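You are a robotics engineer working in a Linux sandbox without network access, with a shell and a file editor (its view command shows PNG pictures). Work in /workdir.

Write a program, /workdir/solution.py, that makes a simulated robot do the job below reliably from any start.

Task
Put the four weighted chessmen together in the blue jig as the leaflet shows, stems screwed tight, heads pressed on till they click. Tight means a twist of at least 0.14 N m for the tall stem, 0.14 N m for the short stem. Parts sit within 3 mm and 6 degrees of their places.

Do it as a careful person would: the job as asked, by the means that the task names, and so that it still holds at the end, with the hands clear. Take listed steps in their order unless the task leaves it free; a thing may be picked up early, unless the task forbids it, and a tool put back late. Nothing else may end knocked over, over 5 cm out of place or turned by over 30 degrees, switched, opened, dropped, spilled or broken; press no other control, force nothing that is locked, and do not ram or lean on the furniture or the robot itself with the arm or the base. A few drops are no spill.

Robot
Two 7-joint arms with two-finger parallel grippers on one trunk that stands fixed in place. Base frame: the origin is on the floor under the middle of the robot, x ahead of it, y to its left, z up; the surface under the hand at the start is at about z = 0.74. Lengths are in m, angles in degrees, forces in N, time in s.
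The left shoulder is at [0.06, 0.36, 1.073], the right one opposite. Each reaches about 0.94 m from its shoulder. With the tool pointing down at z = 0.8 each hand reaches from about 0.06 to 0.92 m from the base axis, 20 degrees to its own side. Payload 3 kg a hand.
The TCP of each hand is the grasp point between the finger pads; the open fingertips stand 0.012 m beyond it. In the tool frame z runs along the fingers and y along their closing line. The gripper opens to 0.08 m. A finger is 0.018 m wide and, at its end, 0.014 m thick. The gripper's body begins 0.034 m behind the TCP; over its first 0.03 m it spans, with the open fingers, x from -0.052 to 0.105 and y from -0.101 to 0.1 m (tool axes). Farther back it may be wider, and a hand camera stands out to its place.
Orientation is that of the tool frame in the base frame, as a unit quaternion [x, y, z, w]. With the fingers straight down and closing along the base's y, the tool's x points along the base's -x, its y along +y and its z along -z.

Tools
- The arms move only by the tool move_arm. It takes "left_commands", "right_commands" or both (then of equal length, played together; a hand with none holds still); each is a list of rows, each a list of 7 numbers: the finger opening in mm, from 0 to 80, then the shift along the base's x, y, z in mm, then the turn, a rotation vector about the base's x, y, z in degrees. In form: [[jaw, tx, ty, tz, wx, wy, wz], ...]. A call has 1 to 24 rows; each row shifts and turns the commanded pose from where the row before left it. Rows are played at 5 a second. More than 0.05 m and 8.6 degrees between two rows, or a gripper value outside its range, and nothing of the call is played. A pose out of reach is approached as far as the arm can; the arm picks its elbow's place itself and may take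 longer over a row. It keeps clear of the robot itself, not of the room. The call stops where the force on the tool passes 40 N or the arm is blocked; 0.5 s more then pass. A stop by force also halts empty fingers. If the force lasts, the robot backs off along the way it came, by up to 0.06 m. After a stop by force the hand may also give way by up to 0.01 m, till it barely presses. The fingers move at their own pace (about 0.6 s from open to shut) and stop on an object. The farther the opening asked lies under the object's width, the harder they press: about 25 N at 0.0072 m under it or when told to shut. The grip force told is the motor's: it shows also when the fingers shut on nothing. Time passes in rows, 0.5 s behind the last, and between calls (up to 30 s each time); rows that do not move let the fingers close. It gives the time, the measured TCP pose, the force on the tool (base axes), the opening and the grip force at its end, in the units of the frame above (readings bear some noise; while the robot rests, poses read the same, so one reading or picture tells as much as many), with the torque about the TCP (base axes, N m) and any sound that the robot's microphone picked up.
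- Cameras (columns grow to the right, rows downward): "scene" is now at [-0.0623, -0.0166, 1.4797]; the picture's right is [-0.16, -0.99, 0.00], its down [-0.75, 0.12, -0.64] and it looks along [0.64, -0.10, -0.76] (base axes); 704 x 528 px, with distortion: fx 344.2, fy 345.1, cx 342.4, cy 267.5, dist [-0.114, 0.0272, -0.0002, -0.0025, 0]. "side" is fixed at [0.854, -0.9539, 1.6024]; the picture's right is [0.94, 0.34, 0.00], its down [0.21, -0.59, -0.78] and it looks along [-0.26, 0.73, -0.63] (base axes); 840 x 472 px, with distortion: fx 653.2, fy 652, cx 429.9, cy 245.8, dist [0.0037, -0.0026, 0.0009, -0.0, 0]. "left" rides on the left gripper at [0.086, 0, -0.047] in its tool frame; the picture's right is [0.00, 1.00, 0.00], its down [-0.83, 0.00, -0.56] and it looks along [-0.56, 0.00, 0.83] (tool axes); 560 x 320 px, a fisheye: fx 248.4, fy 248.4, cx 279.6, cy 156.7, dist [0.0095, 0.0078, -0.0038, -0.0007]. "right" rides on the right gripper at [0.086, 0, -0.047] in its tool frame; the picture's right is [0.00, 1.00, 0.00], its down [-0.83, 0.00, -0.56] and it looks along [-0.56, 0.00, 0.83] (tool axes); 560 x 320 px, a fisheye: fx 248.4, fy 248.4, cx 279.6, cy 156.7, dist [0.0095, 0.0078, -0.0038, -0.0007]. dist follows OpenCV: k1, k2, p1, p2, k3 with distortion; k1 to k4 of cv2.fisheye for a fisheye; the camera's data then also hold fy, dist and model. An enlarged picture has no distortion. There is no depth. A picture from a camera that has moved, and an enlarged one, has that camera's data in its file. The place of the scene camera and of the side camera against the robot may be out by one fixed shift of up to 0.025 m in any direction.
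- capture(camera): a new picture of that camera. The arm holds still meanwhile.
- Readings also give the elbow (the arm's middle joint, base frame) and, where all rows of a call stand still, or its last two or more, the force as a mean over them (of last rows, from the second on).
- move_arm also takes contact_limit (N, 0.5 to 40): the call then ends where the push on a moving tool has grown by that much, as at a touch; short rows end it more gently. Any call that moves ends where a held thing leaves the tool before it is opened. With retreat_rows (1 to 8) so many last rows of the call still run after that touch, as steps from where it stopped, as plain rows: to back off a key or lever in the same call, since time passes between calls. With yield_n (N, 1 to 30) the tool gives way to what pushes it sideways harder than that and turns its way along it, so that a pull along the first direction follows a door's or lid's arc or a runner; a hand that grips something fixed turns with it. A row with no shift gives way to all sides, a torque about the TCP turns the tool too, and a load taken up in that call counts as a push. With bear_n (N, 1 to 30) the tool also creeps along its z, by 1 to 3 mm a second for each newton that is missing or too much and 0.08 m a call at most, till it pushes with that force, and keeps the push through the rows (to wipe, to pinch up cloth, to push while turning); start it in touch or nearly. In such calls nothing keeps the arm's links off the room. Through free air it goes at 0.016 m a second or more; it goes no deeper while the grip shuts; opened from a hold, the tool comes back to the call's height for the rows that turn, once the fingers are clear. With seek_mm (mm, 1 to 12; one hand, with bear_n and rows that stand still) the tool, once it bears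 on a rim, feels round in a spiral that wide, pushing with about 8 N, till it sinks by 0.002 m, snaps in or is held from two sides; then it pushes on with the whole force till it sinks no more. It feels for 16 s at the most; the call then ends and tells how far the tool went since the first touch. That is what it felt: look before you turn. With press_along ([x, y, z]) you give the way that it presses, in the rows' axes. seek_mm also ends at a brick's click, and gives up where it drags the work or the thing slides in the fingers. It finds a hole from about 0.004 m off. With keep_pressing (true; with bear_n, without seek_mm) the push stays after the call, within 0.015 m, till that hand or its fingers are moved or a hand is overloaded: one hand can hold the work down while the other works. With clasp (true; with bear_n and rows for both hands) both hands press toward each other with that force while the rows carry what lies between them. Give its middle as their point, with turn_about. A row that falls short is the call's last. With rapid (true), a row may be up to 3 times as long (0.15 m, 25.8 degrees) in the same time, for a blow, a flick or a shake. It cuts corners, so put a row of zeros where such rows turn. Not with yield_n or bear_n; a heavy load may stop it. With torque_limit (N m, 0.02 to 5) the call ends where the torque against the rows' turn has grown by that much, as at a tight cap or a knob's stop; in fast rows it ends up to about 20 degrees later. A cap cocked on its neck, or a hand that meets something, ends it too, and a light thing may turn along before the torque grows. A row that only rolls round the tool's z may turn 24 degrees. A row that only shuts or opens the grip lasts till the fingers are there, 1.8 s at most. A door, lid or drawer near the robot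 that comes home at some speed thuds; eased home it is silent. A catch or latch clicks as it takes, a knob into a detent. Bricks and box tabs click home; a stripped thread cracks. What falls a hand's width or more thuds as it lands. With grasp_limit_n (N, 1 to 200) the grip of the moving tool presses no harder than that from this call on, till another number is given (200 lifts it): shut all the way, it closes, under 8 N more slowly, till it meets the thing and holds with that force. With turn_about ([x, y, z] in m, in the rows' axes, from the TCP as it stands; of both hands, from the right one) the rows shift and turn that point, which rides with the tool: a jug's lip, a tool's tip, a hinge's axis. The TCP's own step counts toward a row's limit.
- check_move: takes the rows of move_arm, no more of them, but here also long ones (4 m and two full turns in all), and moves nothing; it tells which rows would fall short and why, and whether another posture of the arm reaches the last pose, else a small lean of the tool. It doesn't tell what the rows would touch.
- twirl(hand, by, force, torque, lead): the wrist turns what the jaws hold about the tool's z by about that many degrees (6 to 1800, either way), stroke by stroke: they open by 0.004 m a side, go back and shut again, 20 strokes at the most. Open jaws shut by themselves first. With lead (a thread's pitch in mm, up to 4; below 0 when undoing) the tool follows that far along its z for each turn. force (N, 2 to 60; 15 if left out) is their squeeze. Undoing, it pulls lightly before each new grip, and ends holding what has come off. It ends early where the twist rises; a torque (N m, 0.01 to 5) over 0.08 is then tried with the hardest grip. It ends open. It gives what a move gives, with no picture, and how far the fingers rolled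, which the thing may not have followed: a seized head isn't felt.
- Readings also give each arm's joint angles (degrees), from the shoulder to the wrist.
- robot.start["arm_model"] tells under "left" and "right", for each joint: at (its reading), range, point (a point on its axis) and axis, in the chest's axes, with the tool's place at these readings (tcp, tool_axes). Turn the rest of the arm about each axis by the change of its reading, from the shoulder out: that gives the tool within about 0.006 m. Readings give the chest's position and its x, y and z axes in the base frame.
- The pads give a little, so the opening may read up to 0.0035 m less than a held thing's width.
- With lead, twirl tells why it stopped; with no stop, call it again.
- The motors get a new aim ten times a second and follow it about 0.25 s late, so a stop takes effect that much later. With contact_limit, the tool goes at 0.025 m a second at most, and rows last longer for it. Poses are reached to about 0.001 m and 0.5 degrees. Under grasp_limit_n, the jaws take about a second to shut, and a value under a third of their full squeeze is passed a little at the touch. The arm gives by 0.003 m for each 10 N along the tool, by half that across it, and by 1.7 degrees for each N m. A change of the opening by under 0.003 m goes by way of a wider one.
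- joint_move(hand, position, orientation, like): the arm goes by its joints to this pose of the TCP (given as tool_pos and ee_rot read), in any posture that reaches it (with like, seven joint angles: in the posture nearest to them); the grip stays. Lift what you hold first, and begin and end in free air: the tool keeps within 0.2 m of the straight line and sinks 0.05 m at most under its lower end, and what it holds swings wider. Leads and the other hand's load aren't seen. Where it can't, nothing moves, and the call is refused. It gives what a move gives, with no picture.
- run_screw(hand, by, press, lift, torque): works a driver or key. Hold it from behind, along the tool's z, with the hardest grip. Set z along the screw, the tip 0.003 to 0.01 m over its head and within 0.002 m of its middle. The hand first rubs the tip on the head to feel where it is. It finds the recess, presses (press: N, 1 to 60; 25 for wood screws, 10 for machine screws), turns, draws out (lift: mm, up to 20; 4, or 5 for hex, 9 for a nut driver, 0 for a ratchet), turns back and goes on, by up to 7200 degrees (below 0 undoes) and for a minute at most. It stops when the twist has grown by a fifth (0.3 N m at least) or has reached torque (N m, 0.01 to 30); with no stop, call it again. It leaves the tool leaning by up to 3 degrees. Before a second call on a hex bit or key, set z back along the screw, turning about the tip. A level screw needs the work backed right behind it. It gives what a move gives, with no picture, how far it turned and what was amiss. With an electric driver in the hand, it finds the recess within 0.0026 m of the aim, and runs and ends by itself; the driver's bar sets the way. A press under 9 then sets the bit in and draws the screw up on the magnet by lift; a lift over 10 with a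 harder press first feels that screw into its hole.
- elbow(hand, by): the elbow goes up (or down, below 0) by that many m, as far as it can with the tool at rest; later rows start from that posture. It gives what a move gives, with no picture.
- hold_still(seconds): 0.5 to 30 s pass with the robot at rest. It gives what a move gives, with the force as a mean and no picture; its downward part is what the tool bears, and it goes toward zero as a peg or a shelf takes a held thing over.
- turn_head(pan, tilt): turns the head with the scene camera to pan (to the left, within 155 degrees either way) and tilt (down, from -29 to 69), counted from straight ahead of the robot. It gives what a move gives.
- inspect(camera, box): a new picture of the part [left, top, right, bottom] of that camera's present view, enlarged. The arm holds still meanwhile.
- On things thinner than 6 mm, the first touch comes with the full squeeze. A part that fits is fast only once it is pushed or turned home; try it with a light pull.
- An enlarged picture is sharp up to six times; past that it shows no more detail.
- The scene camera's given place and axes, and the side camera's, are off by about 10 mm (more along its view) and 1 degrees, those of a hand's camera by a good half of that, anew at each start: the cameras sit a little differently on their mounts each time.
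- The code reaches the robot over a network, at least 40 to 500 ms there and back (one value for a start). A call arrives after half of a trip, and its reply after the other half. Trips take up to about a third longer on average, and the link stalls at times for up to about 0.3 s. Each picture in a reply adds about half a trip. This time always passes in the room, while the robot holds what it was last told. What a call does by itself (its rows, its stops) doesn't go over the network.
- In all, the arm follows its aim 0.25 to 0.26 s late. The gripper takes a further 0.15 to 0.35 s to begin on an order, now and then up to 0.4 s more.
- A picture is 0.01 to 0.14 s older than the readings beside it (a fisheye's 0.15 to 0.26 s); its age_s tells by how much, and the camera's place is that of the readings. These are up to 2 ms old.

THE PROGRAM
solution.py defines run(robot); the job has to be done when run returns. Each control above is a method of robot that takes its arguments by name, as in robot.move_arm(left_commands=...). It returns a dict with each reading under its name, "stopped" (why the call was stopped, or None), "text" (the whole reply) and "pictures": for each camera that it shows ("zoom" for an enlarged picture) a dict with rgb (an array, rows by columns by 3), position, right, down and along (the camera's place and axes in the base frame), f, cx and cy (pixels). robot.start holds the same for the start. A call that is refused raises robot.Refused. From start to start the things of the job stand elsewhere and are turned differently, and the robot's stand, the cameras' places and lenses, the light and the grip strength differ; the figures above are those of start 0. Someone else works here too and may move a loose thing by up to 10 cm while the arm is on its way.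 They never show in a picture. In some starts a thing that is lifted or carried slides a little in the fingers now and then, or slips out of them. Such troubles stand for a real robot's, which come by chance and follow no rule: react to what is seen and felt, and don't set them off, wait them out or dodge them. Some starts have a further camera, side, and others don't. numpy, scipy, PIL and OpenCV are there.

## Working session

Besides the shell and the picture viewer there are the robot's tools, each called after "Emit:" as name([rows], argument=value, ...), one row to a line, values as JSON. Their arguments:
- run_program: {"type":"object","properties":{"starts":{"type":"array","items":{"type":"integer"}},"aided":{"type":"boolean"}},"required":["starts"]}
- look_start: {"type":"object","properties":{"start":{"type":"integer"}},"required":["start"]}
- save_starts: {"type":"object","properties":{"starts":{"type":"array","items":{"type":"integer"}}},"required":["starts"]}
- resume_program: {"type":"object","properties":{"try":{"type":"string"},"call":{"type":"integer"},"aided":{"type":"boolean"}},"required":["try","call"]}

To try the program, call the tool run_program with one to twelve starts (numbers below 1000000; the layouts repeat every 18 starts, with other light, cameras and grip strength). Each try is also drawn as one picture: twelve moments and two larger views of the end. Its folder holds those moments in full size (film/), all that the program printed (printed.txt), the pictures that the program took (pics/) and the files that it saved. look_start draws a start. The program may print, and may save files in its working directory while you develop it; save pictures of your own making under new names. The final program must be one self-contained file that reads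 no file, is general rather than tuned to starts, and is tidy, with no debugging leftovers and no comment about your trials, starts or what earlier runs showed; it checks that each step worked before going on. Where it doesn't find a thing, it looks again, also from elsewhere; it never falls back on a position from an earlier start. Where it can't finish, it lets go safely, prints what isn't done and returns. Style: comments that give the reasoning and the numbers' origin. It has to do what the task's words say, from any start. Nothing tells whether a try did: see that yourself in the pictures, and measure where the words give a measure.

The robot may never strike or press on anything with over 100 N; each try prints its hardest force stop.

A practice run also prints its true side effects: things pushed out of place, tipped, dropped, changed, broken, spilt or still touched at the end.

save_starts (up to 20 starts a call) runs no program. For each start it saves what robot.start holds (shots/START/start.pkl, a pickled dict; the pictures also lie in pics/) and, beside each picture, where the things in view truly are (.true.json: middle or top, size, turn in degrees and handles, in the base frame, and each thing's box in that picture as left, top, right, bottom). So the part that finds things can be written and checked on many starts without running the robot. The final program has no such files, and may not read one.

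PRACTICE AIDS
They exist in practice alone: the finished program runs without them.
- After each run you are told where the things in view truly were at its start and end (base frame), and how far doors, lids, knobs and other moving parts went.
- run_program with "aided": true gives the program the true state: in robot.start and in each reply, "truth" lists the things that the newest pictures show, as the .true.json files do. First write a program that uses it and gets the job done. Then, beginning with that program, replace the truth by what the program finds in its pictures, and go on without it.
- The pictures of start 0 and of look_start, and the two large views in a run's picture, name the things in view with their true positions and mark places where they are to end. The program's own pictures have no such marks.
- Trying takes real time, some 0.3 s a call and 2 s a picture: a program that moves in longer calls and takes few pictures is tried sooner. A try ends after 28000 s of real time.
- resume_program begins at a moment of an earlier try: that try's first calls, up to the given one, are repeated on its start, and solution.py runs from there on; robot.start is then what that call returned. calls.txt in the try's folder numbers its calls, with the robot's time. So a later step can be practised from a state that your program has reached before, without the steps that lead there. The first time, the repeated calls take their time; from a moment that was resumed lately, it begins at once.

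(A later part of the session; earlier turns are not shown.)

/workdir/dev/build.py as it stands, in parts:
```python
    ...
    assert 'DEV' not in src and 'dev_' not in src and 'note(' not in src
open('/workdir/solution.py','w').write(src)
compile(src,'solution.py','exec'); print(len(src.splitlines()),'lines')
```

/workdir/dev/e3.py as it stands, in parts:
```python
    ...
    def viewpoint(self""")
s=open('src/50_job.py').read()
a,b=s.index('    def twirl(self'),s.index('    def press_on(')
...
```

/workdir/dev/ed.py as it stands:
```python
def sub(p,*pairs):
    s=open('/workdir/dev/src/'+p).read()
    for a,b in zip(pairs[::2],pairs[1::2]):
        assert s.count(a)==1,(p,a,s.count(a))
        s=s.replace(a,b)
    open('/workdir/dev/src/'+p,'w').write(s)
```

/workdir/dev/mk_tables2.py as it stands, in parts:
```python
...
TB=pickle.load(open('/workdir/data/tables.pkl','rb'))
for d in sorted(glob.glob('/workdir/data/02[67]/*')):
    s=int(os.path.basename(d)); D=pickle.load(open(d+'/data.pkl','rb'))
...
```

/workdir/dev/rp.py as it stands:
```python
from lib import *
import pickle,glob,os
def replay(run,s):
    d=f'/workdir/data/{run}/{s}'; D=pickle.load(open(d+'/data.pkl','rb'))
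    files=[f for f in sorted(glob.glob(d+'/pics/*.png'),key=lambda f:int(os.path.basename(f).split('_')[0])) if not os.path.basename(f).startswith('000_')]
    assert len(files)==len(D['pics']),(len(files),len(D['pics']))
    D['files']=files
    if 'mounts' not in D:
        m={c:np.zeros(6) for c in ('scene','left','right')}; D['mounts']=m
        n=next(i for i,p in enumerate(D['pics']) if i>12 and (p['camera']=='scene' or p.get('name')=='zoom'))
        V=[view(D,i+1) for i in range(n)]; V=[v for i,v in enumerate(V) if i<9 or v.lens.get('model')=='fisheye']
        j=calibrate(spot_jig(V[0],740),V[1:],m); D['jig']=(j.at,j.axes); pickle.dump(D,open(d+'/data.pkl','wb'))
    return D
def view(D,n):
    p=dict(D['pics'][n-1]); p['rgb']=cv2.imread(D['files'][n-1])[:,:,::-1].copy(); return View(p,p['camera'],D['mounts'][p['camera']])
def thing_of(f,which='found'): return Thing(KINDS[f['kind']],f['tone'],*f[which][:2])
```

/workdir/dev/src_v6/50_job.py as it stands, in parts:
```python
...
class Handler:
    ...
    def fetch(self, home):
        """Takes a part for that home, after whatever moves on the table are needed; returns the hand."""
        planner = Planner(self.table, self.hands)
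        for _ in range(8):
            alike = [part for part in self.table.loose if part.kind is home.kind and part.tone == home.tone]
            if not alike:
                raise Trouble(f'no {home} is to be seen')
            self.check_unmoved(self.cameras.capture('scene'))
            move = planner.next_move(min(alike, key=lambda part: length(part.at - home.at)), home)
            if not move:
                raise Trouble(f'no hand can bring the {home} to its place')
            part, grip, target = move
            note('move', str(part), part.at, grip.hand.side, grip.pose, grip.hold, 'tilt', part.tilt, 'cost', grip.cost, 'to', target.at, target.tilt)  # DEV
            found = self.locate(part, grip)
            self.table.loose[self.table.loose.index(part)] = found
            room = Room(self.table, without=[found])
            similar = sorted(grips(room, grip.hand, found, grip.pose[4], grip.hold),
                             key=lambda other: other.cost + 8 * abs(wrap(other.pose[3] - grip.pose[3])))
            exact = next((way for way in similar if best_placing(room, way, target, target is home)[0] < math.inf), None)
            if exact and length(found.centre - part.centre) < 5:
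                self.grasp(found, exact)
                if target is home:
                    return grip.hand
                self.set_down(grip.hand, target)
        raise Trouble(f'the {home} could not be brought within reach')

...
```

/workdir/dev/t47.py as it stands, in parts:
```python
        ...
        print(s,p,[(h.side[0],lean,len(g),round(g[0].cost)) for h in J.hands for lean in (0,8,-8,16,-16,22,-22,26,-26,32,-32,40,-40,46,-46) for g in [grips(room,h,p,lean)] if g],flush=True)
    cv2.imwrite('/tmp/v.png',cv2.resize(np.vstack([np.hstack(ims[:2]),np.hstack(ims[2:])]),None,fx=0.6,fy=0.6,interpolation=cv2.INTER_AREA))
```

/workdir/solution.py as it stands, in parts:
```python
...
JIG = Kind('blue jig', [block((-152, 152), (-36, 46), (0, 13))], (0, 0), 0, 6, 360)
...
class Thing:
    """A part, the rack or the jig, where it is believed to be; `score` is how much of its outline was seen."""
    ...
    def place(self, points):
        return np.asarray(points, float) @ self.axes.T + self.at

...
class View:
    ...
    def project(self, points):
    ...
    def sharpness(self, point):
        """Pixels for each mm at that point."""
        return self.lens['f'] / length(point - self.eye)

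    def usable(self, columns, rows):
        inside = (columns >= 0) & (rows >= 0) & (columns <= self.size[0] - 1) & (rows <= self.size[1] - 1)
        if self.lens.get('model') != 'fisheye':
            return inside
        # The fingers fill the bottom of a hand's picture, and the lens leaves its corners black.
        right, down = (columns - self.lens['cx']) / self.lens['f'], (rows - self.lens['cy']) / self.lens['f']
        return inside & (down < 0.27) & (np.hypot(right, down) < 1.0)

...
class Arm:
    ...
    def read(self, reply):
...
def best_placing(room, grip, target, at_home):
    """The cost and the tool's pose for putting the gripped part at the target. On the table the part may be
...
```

```bash
cd /workdir; sed -n 290,740p solution.py
```

```text
# ---------------------------------------------------------------------------------------------------------
# Seeing: outlines of the known shapes are laid on the edges in the pictures.

class View:
    """A picture with its camera. `mount` corrects the camera's given place and axes, in the camera's own axes."""

    def __init__(self, picture, camera, mount):
        self.lens, self.camera = picture, camera
        self.size = np.array(picture['rgb'].shape[1::-1])
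        u, _, vt = np.linalg.svd([picture['right'], picture['down'], picture['along']])
        self.given = np.array(picture['position']) * 1000, (u @ vt).T
        self.correct(mount)

    def correct(self, mount):
        self.eye = self.given[0] + self.given[1] @ mount[:3]
        self.axes = self.given[1] @ turn(mount[3:])

    def project(self, points):
        lens = self.lens
        seen = (points - self.eye) @ self.axes
        xy = seen[..., :2] / np.maximum(seen[..., 2:], 1e-3)
        r2 = (xy ** 2).sum(-1, keepdims=True)
        if lens.get('model') == 'fisheye':
            r = np.sqrt(r2) + 1e-9
            angle = np.arctan(r)
            xy = xy * angle * np.polyval([*lens['dist'][::-1], 1], angle ** 2) / r
        elif lens.get('model'):
            k1, k2, p1, p2, k3 = lens['dist']
            xy = (xy * np.polyval([k3, k2, k1, 1], r2) + 2 * xy * (xy @ [p2, p1])[..., None] + r2 * [p2, p1])
        return xy * [lens['f'], lens.get('fy', lens['f'])] + [lens['cx'], lens['cy']]

    def sharpness(self, point):
        """Pixels for each mm at that point."""
        return self.lens['f'] / length(point - self.eye)

    def usable(self, columns, rows):
        inside = (columns >= 0) & (rows >= 0) & (columns <= self.size[0] - 1) & (rows <= self.size[1] - 1)
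        if self.lens.get('model') != 'fisheye':
            return inside
        # The fingers fill the bottom of a hand's picture, and the lens leaves its corners black.
        right, down = (columns - self.lens['cx']) / self.lens['f'], (rows - self.lens['cy']) / self.lens['f']
        return inside & (down < 0.27) & (np.hypot(right, down) < 1.0)

    def shows(self, point, margin=0.0):
        around = margin * np.array([[1, 0, 0], [-1, 0, 0], [0, 1, 0], [0, -1, 0]])
        return self.usable(*self.project(point + around).T).all()

    @functools.lru_cache(maxsize=8)
    def layers(self):
        """Each tone has a measure that rises from a thing of that tone to the wood or the jig around it."""
        rgb = cv2.GaussianBlur(self.lens['rgb'].astype(np.float32), (0, 0), 0.6)
        rgb[~self.usable(*np.ogrid[:self.size[1], :self.size[0]][::-1])] = np.nan
        red, green, blue = cv2.split(rgb)
        high, low = np.maximum(np.maximum(red, green), blue), np.minimum(np.minimum(red, green), blue)
        return {'black': high, 'white': high - 1.35 * low, 'steel': high - low, 'blue': red - blue,
                'pocket': 3 * blue, 'warmth': (red - blue) / (red + blue + 20)}

    def wood(self):
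        """The table's warmth and brightness in this picture; it is the warmest large thing in any of them."""
        warmth, light = self.layers()['warmth'][::3, ::3], self.layers()['black'][::3, ::3]
        table = warmth > 0.35
        return (np.median(warmth[table]), np.median(light[table])) if table.mean() > 0.03 else (0.6, 190.0)

    def lookup(self, name, pixels):
        flat = np.clip(pixels, -9, 9999).astype(np.float32).reshape(-1, pixels.shape[-2], 2)
        values = cv2.remap(self.layers()[name], flat, None, cv2.INTER_LINEAR, borderValue=np.nan)
        return values.reshape(pixels.shape[:-1])

    def sample(self, name, points):
        return self.lookup(name, self.project(points))

    def contrast(self, tone, inside, outside, greys):
        """The rise from pixels inside a thing of that tone to pixels outside it. With `greys`, the thing may be
        seen against the rack or another part, where any step in brightness counts."""
        rise = self.lookup(tone, outside) - self.lookup(tone, inside)
        if greys:
            light = self.lookup('black', outside)
            grey = self.lookup('steel', outside) < 0.4 * light + 10
            rise = np.maximum(rise, 2 * grey * abs(light - self.lookup('black', inside)))
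        return rise


# The hand cameras' place and line of sight in the tool frame, from the robot's description.
CAMERA_PLACE, CAMERA_ALONG = np.array([86.0, 0, -47]), np.array([-0.56, 0, 0.83])


class Cameras:
    def __init__(self, robot):
        self.robot = robot
        self.mounts = {camera: np.zeros(6) for camera in ('scene', 'left', 'right')}

    def capture(self, camera):
        return self.view(self.robot.capture(camera=camera), camera, camera)

    def enlarge(self, whole, points):
        """An enlarged picture of the part of the present view that holds these points."""
        pixels = whole.project(points)
        low = np.clip(pixels.min(0), 0, whole.size - 40)
        high = np.clip(pixels.max(0), low + 40, whole.size)
        return self.view(self.robot.inspect(camera=whole.camera, box=[*map(float, low), *map(float, high)]),
                         'zoom', whole.camera)

    def view(self, reply, name, camera):
        return View(reply['pictures'][name], camera, self.mounts[camera])


def outline(pieces, eye, spacing):
    """Points on the outline of a union of convex pieces as seen from `eye`, and the outward normals there."""
    middle = np.vstack(pieces).mean(0)
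    distance = length(middle - eye)
    axes = about_z(bearing(middle - eye)) @ turn([0, math.degrees(math.acos((middle - eye)[2] / distance)), 0])

    def flatten(points):
        seen = (points - eye) @ axes
        return seen[:, :2] / seen[:, 2:] * distance

    hulls, points, tangents = [], [], []
    for piece in pieces:
        flat = flatten(piece).astype(np.float32)
        loop = cv2.convexHull(flat, returnPoints=False)[:, 0]
        hulls.append(flat[loop])
        loop = np.append(loop, loop[0])
        run = np.append(0, np.hypot(*(flat[loop[1:]] - flat[loop[:-1]]).T).cumsum())
        marks = np.arange(spacing / 2, run[-1], spacing)
        side = np.searchsorted(run, marks) - 1
        edge = piece[loop[side + 1]] - piece[loop[side]]
        points.append(piece[loop[side]] + edge * ((marks - run[side]) / (run[side + 1] - run[side]))[:, None])
        tangents.append(edge)
    points = np.vstack(points)
    normals = unit(np.cross(np.vstack(tangents), points - eye))
    if len(pieces) > 1:
        # A point is on the union's outline if half a mm farther out no piece covers the view.
        low = np.vstack(hulls).min(0) - 2
        cover = np.zeros(((np.vstack(hulls).max(0) - low + 2) * 5).astype(int)[::-1], np.uint8)
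        for hull in hulls:
            cv2.fillConvexPoly(cover, np.rint((hull - low) * 5).astype(np.int32), 1)
        column, row = np.rint((flatten(points + 0.5 * normals) - low) * 5).astype(int).T
        free = cover[row, column] == 0
        points, normals = points[free], normals[free]
    return points, normals


def rim_outline(weight, eye):
    """On its edge a weight mirrors the table in its faces; then it is the rim that shows, between its two edges."""
    rim = lathe((weight.kind.radius, 0), (weight.kind.radius, weight.kind.height), sides=72)
    points, outward, axis = weight.place(rim), unit(rim * [1, 1, 0]) @ weight.axes.T, weight.axes[:, 2]
    normals = unit(np.cross(np.cross(axis, outward), points - eye))
    normals *= np.sign(normals @ axis * (rim[:, 2] - weight.kind.middle))[:, None]
    facing = (outward * unit(eye - points)).sum(1)
    seen = facing > 0.3 * facing.max()
    return points[seen], normals[seen]


def outline_of(thing, view, spacing=None):
    if thing.kind.role == 'weight' and 60 < thing.tilt < 120:
        return rim_outline(thing, view.eye)
    spacing = spacing or max(0.8, 2.0 / view.sharpness(thing.at), thing.kind.radius / 40)
    return outline([thing.place(piece) for piece in thing.kind.shown], view.eye, spacing)


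def find_edges(view, tone, points, normals, reach, greys=False):
    """For each outline point, how far out (mm) the contrast is strongest, and a weight from 0 to 1 for that.

    Points outside the picture get the weight NaN."""
    pixel = 1 / view.sharpness(points.mean(0))
    step = max(pixel / 2, reach / 24)
    span = max(1, round(max(pixel, 0.25) / step))
    count = math.ceil(max(reach, 1.5 * pixel) / step)
    offsets = np.arange(-count - span, count + span + 1) * step
    start = view.project(points)
    pixels = start[:, None] + (view.project(points + normals) - start)[:, None] * offsets[:, None]
    rise = view.contrast(tone, pixels[:, :-2 * span], pixels[:, 2 * span:], greys)
    unseen = np.isnan(rise).any(1)
    rise[unseen] = 0
    best = (rise * (1 - 0.4 * np.linspace(-1, 1, rise.shape[1]) ** 2))[:, 1:-1].argmax(1) + 1
    before, peak, after = (rise[np.arange(len(best)), best + k] for k in (-1, 0, 1))
    fraction = np.clip((after - before) / (2 * np.maximum(2 * peak - before - after, 1e-3)), -1, 1)
    if tone == 'black':
        # In a black part's own shadow all steps are smaller by as much as the light is.
        light = view.lookup('black', pixels[np.arange(len(best)), best + 2 * span])
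        peak = peak * np.clip(view.wood[1] / (np.nan_to_num(light) + 1), 1, 3)
    weight = np.clip((peak - 8) / 25, 0, 1)
    return offsets[best + span] + fraction * step, np.where(unseen, np.nan, weight)


def solve_robustly(rows, misses, weights, noise, prior_rows, prior_misses):
    """Least squares in which edges that belong to something else lose their say."""
    change = np.zeros(rows.shape[1])
    for widen in (3.0, 2.0, 1.3, 1.0, 1.0):
        say = weights / (1 + ((rows @ change - misses) / (noise * widen)) ** 2) ** 2 / noise ** 2
        normal = (rows * say[:, None]).T
        change = np.linalg.solve(normal @ rows + prior_rows.T @ prior_rows,
                                 normal @ misses + prior_rows.T @ prior_misses)
    return change


def motion_rows(points, normals, pivot):
    """How far each outline point moves along its normal for a shift (mm) and a turn (degrees) about `pivot`."""
    return np.c_[normals, np.radians(np.cross(points - pivot, normals))]


def fit(thing, views, slack, reaches=(3.0, 1.5, 1.0), frame=np.eye(3), greys=False, pivot=None):
    """The thing moved so that its outline lies on the pictures' edges, with its score.

    `slack` is how far it may be expected to shift (mm) and turn (degrees) along the axes of `frame`. It turns
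    about its middle unless a pivot is given."""
    views = [view for view in views if view.shows(thing.centre)]
    fitted, total, pivot = thing.moved(), np.zeros(6), thing.local(thing.centre if pivot is None else pivot)
    if not views:
        return fitted
    prior = np.kron(np.eye(2), frame.T) / np.array(slack)[:, None]
    for reach in reaches:
        found = []
        for view in views:
            points, normals = outline_of(fitted, view)
            misses, weights = find_edges(view, thing.tone, points, normals, reach, greys)
            noise = math.hypot(0.12, 0.4 / view.sharpness(thing.at), reach / 6)
            found.append(np.c_[motion_rows(points, normals, fitted.place(pivot)), misses, weights, 0 * misses + noise])
        found = np.vstack(found)
        found = found[~np.isnan(found[:, 7])]
        if len(found) < 10:
            return thing.moved()
        rows, (misses, weights, noise) = found[:, :6], found[:, 6:].T
        # Neighbouring points share their errors, so they count for a quarter each.
        change = solve_robustly(rows, misses, weights / 4, noise, prior, -prior @ total)
        total += change
        pivot_at, fitted.axes = fitted.place(pivot) + change[:3], turn(change[3:]) @ fitted.axes
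        fitted.at = pivot_at - fitted.axes @ pivot
        fitted.score = float(np.mean(weights * np.exp(-((rows @ change - misses) / (noise + 0.3)) ** 2)))
    return fitted


def read_turn(head, view):
    """The upright head turned so that its marks lie on the picture's edges, or None where they don't show."""
    yaws = np.arange(head.kind.period or 360)
    marks = head.kind.marks.reshape(-1, 2, 3) @ np.array([about_z(-yaw) for yaw in yaws])[:, None]
    points = marks[:, :, 0] + head.at
    normals = unit(np.cross(marks[:, :, 1], points - view.eye))
    facing = (unit(marks[:, :, 0] * [1, 1, 0] + 3 * UP) * unit(view.eye - points)).sum(-1) > 0.15
    scores = np.zeros(len(yaws))
    # The head's own place is known to a few tenths, so the marks are also tried shifted by that much.
    for shift in block((-0.3, 0, 0.3), np.linspace(-0.9, 0.9, 7), [0]) @ view.axes.T:
        inside, outside = (np.array([view.sample(layer, points + shift + side * normals)
                                     for layer in ('black', 'pocket')]) for side in (-0.4, 0.4))
        step = (outside - inside) / (outside + inside + 10)
        # The slit is darker than the mitre in all colours, and hidden on its far side.
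        step = step.min(0) * facing if head.kind is BISHOP else abs(step).max(0)
        scores = np.maximum(scores, np.nan_to_num(np.clip(6 * step, 0, 1)).mean(1))
    best = gaussian_filter1d(scores, 2, mode='wrap').argmax()
    return head.moved(axes=about_z(yaws[best])) if scores[best] > 0.33 else None


def pocket_rims(jig, eye):
    points, normals = [], []
    for along, _, kinds in CHESSMEN.values():
        corners = jig.place(hexagon(kinds[0].grip_width + POCKET_PLAY, JIG.height) + [along, 0, 0])
        for a, b in zip(corners, np.roll(corners, -1, 0)):
            points.append(a + (b - a) * np.linspace(0.15, 0.85, 6)[:, None])
            normals.append(unit(np.cross(b - a, eye - points[-1])))
    return np.vstack(points), np.vstack(normals)


def calibrate(jig, views):
    """The jig, on the table's true height, and each camera's true mount, from the jig's edges in all these views.

    A wrong mount moves the jig differently in views with different wrist turns, which tells the two apart.
    The unknowns are six for the jig, six for each camera, and three for the noise in each view's axes."""
    cameras = sorted({view.camera for view in views})
    views = [view for view in views if any(view.shows(jig.place([x, 0, 0])) for x in (-114, 0, 114))]
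    doubt = np.r_[50, 50, 1.5, 0.01, 0.01, 10, np.tile([12, 12, 12, 1, 1, 1], len(cameras)), [0.04] * 3 * len(views)]
    total = np.zeros(len(doubt))
    columns = [np.r_[6 + 6 * cameras.index(view.camera) + np.arange(6), 6 + 6 * len(cameras) + 3 * i + np.arange(3)]
               for i, view in enumerate(views)]
    for reach in (40, 25, 12, 6, 3, 1.5, 1, 1):
        found = []
        for view, own in zip(views, columns):
            view.correct(total[own[:6]] + np.r_[0, 0, 0, total[own[6:]]])
            points, normals = outline_of(jig, view)
            edges = [('blue', points, normals)]
            if reach <= 3:
                # Shadow and reflection blur the lower edges, so the fine rounds take the top face alone.
                top = jig.local(points)[:, 2] > JIG.height - 0.1
                edges = [('blue', points[top], normals[top]), ('pocket', *pocket_rims(jig, view.eye))]
            for layer, points, normals in edges:
                misses, weights = find_edges(view, layer, points, normals, reach)
                rows = np.zeros((len(points), len(total)))
                rows[:, :6] = motion_rows(points, normals, jig.at)
                camera_rows = -motion_rows(points, normals, view.eye) @ np.kron(np.eye(2), view.axes)
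                rows[:, own] = np.c_[camera_rows, camera_rows[:, 3:]]
                noise = math.hypot(0.07, 0.3 / view.sharpness(jig.at), reach / 10)
                found.append(np.c_[rows, misses, weights, 0 * misses + noise][~np.isnan(weights)])
        found = np.vstack(found)
        rows, (misses, weights, noise) = found[:, :-3], found[:, -3:].T
        change = solve_robustly(rows, misses, weights / 4, noise, np.diag(1 / doubt), -total / doubt)
        total += change
        jig = jig.moved(jig.at + change[:3], about_z(change[5]) @ jig.axes)
        jig.score = float(np.mean(weights * (abs(rows @ change - misses) < 2.5 * noise)))
    return jig, dict(zip(cameras, total[6:6 + 6 * len(cameras)].reshape(-1, 6)))


# The table in cells of 2 mm, and those of them that a leaning hand can reach.
CELL = 2.0
GRID = np.stack(np.meshgrid(np.arange(240, 1100, CELL), np.arange(-720, 720, CELL), [0.0], indexing='ij'), -1)[:, :, 0]
REACHED = ((np.hypot(GRID[..., 0] - 60, abs(GRID[..., 1]) - 360) < 960) & (GRID[..., 0] > 270)
           & (abs(GRID[..., 1]) < 690)).astype(np.uint8)


def disc(width):
    return cv2.getStructuringElement(cv2.MORPH_ELLIPSE, (int(width / CELL) | 1,) * 2)


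def cell_of(points):
    cells = np.clip(np.rint((points[..., :2] - GRID[0, 0, :2]) / CELL), 0, np.array(GRID.shape[:2]) - 1).astype(int)
    return cells[..., 0], cells[..., 1]


def spot_jig(view, table):
    """The jig's rough place: the largest blue patch of its shape on the table, or None."""
    blue = (view.sample('warmth', GRID + UP * (table + JIG.height)) < -0.25).astype(np.uint8)
    patches = cv2.findContours(cv2.morphologyEx(blue, cv2.MORPH_CLOSE, disc(14)), cv2.RETR_EXTERNAL,
                               cv2.CHAIN_APPROX_SIMPLE)[0]
    for patch in sorted(patches, key=cv2.contourArea, reverse=True)[:1]:
        middle, (a, b), angle = cv2.minAreaRect(GRID[patch[:, 0, 1], patch[:, 0, 0], :2].astype(np.float32))
        if 270 < max(a, b) < 390 and 60 < min(a, b) < 125:
            # The labels face the robot, which puts the king on its left.
            return Thing(JIG, 'blue', [*middle, table], about_z((angle if a > b else angle + 90) % 180))
    return None


def not_bare(views, jig, height):
    """The grid's cells at that height where the views agree that they see neither wood nor jig."""
    seen, bare = np.zeros(GRID.shape[:2]), np.zeros(GRID.shape[:2])
    by_jig = (abs(jig.local(GRID)[..., :2]) < [210, 90]).all(-1)
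    for view in views:
        pixels = view.project(GRID + UP * (jig.at[2] + height))
        warmth, light = view.lookup('warmth', pixels), view.lookup('black', pixels)
        seen += ~np.isnan(warmth)
        # Black parts mirror the wood's colour, but far darker.
        bare += (warmth > 0.6 * view.wood[0]) & (light > 0.5 * view.wood[1]) | (warmth < -0.25) & by_jig
    return cv2.morphologyEx(((seen > 0) & (bare <= 0.2 * seen)).astype(np.uint8), cv2.MORPH_OPEN, disc(6))


def best_views(views, point, count=5):
    """The sharpest views of a point, each from a different place."""
    chosen = []
    for view in sorted(views, key=lambda v: (not v.shows(point, 40), -v.sharpness(point))):
        if len(chosen) < count and view.shows(point, 12) and all(length(view.eye - v.eye) > 5 for v in chosen):
            chosen.append(view)
    return chosen


def colours_inside(thing, views):
    """Warmth and brightness, as shares of the wood's, of points just inside the thing's outline."""
    colours = [np.zeros((0, 2))]
    for view in views:
        points, normals = outline_of(thing, view, 3.0)
        colours.append(np.c_[view.sample('warmth', points - 3 * normals),
                             view.sample('black', points - 3 * normals)] / view.wood)
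    colours = np.vstack(colours)
    return colours[~np.isnan(colours).any(1)].T


def tone_fits(thing, views):
    """Black parts show 0.14 to 0.35 of the wood's brightness and white ones over 0.75; only black ones, which
    mirror the table, come near its warmth."""
    warmth, light = colours_inside(thing, views)
    if len(light) == 0:
        return False
    if thing.tone == 'black':
        return np.median(light) < 0.5
    return -0.4 < np.median(warmth) < 0.65 and (thing.tone == 'steel' or np.median(light) > 0.5)


def has_gone(thing, view):
    """Whether the view shows bare wood where the thing should be. What hides it doesn't look like wood."""
    if not view.shows(thing.centre, 30):
        return False
    warmth, light = colours_inside(thing, [view])
    return len(light) > 5 and np.mean((warmth > 0.75) & (light > 0.6)) > 0.85


def best_place(kind, tones, axes, centres, views, greys=False, leeway=1.5):
    """For each tone, the thing at that of the centres where its outline meets the most contrast."""
    middle = centres.mean(0)
    thing = Thing(kind, None, middle - axes[:, 2] * kind.middle, axes)
    contrast = np.zeros((len(tones), len(centres)))
    for view in views:
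        points, normals = outline_of(thing, view, max(3.0, kind.radius / 10))
        moved = (view.project(centres) - view.project(middle))[:, None]
        inside, outside = (view.project(points + side * normals) + moved for side in (-leeway, leeway))
        for i, tone in enumerate(tones):
            rise = np.nan_to_num(view.contrast(tone, inside, outside, greys))
            contrast[i] += np.clip(rise / 60, 0, 1).mean(1) / len(views)
    return [Thing(kind, tone, thing.at + centres[row.argmax()] - middle, axes, row.max())
            for tone, row in zip(tones, contrast)]


def patches(cells):
    """The places of the cells in each connected patch; long patches come in pieces of 70 mm at most."""
    count, labels = cv2.connectedComponents(cells)
    for label in range(1, count):
        spots = GRID[labels == label][:, :2]
        size = np.ptp(spots, axis=0) + 1
        piece = (spots - spots.min(0)) // (size / np.ceil(size / 70))
        for index in np.unique(piece, axis=0):
            yield spots[(piece == index).all(1)]


def best_first(things):
    return sorted(things, key=lambda thing: -thing.score)


def search_flat(table, spots, views, fallen=False):
    """The best fits at these spots for the missing parts, standing or fallen over on level ground."""
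    wanted, floors, guesses = table.missing(), table.floor_at(spots), []
    seeing = best_views(views, np.r_[spots.mean(0), floors.min() + 15])
    for kind in dict.fromkeys(kind for kind, _ in wanted) if seeing else ():
        tones = sorted({tone for k, tone in wanted if k is kind})
        tried = [guess for axes in (kind.fallen_axes() if fallen else kind.upright_axes())
                 for guess in best_place(kind, tones, axes, np.c_[spots, floors + kind.rest_height(axes)],
                                         seeing[:4], greys=table.among_greys(spots.mean(0)))]
        for tone in tones:
            guesses += best_first(guess for guess in tried if guess.tone == tone)[:1 + fallen]
    guesses = [guess for guess in best_first(guesses) if guess.score > 0.3 and tone_fits(guess, seeing)]
    found = []
    for guess in guesses[:3]:
        slack = [3, 3, 1.5, 8, 8, 20] if fallen else [3, 3, 0.7, 0.3, 0.3, 20 if guess.kind.period else 0.1]
        found.append(table.grounded(fit(guess, seeing, slack, greys=table.among_greys(guess.centre))))
    return found


def search_askew(table, spots, views):
    """The best fits at these spots for the missing parts, turned any way and resting on whatever is there."""
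    relief, found = table.relief(), []
    seeing = best_views(views, np.r_[spots.mean(0), table.level + 15])
    for kind, tone in dict.fromkeys(table.missing()) if seeing else ():
        skin, guesses = thin_out(kind.skin, 5) - UP * kind.middle, []
        for axes in kind.any_axes():
            points = skin @ axes.T
            heights = (relief[cell_of(spots[:, None] + points[:, :2])] - points[:, 2]).max(1)
            guesses += best_place(kind, [tone], axes, np.c_[spots, heights], seeing[:3],
                                  greys=table.among_greys(spots.mean(0)), leeway=3)
        found += [fit(guess, seeing, [3, 3, 3, 10, 10, 15], (6, 4, 2.5, 1.5, 1), greys=table.among_greys(guess.centre))
                  for guess in best_first(guesses)[:12]]
    for thing in found:
        thing.score -= 0.04  # what the greater freedom alone gains over a part that rests on level ground
    return [table.grounded(thing) for thing in found if tone_fits(thing, seeing)]


# The right shape in the right pose fits with 0.5 to 0.9 of its outline. A like shape, or the right one in a
```

```bash
cd /workdir/dev; cat > /tmp/e.py <<'E'
from ed import sub
sub('50_job.py','''            exact = next((way for way in similar if best_placing(room, way, target, target is home)[0] < math.inf), None)
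''','''            exact = next((way for way in similar if best_placing(room, way, target, target is home)[0] < math.inf),
                         None)
''')
E
PYTHONPATH=. python3 /tmp/e.py; python3 build.py final; cd ..; awk 'length>120 {print FILENAME": "FNR}' solution.py; python3 - <<'E'
import ast,re,collections
src=open('/workdir/solution.py').read(); T=ast.parse(src)
words=collections.Counter(re.findall(r'[A-Za-z_]\w*',re.sub(r'#.*|"""(?s:.*?)"""','',src)))
defs=set()
for n in ast.walk(T):
    if isinstance(n,(ast.FunctionDef,ast.ClassDef)): defs.add(n.name)
    if isinstance(n,ast.Name) and isinstance(n.ctx,ast.Store): defs.add(n.id)
    if isinstance(n,ast.Attribute) and isinstance(n.ctx,ast.Store): defs.add(n.attr)
    if isinstance(n,ast.arg): defs.add(n.arg)
print([d for d in defs if words[d]<2])
E
cd dev; cat > t49.py <<'E'
from rp import *
rows=[]
for run,s in sorted([(d.split('/')[-2],int(d.split('/')[-1])) for d in glob.glob('/workdir/data/02[67]/*')],key=lambda x:x[1]%18):
    D=replay(run,s); jig=Thing(JIG,'blue',*D['jig'])
    P=jig.place(np.stack(np.meshgrid(np.arange(150,-150,-0.5),np.arange(22,50,0.5),[13.]),-1)[:,:,0])
    best=max((view(D,n) for n in range(10,36)),key=lambda v:np.mean(v.usable(*v.project(P[::8,::8].reshape(-1,3)).T))**4*v.sharpness(jig.at))
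    im=cv2.remap(best.lens['rgb'][:,:,::-1],best.project(P).astype(np.float32),None,cv2.INTER_CUBIC); cv2.putText(im,str(s%18),(0,14),0,0.5,(0,255,255),1); rows.append(im)
cv2.imwrite('/tmp/v.png',np.hstack([np.vstack(rows[:9]),np.vstack(rows[9:])]))
E
OMP_NUM_THREADS=1 python3 t49.py
```

```text
1966 lines
['__str__']
```

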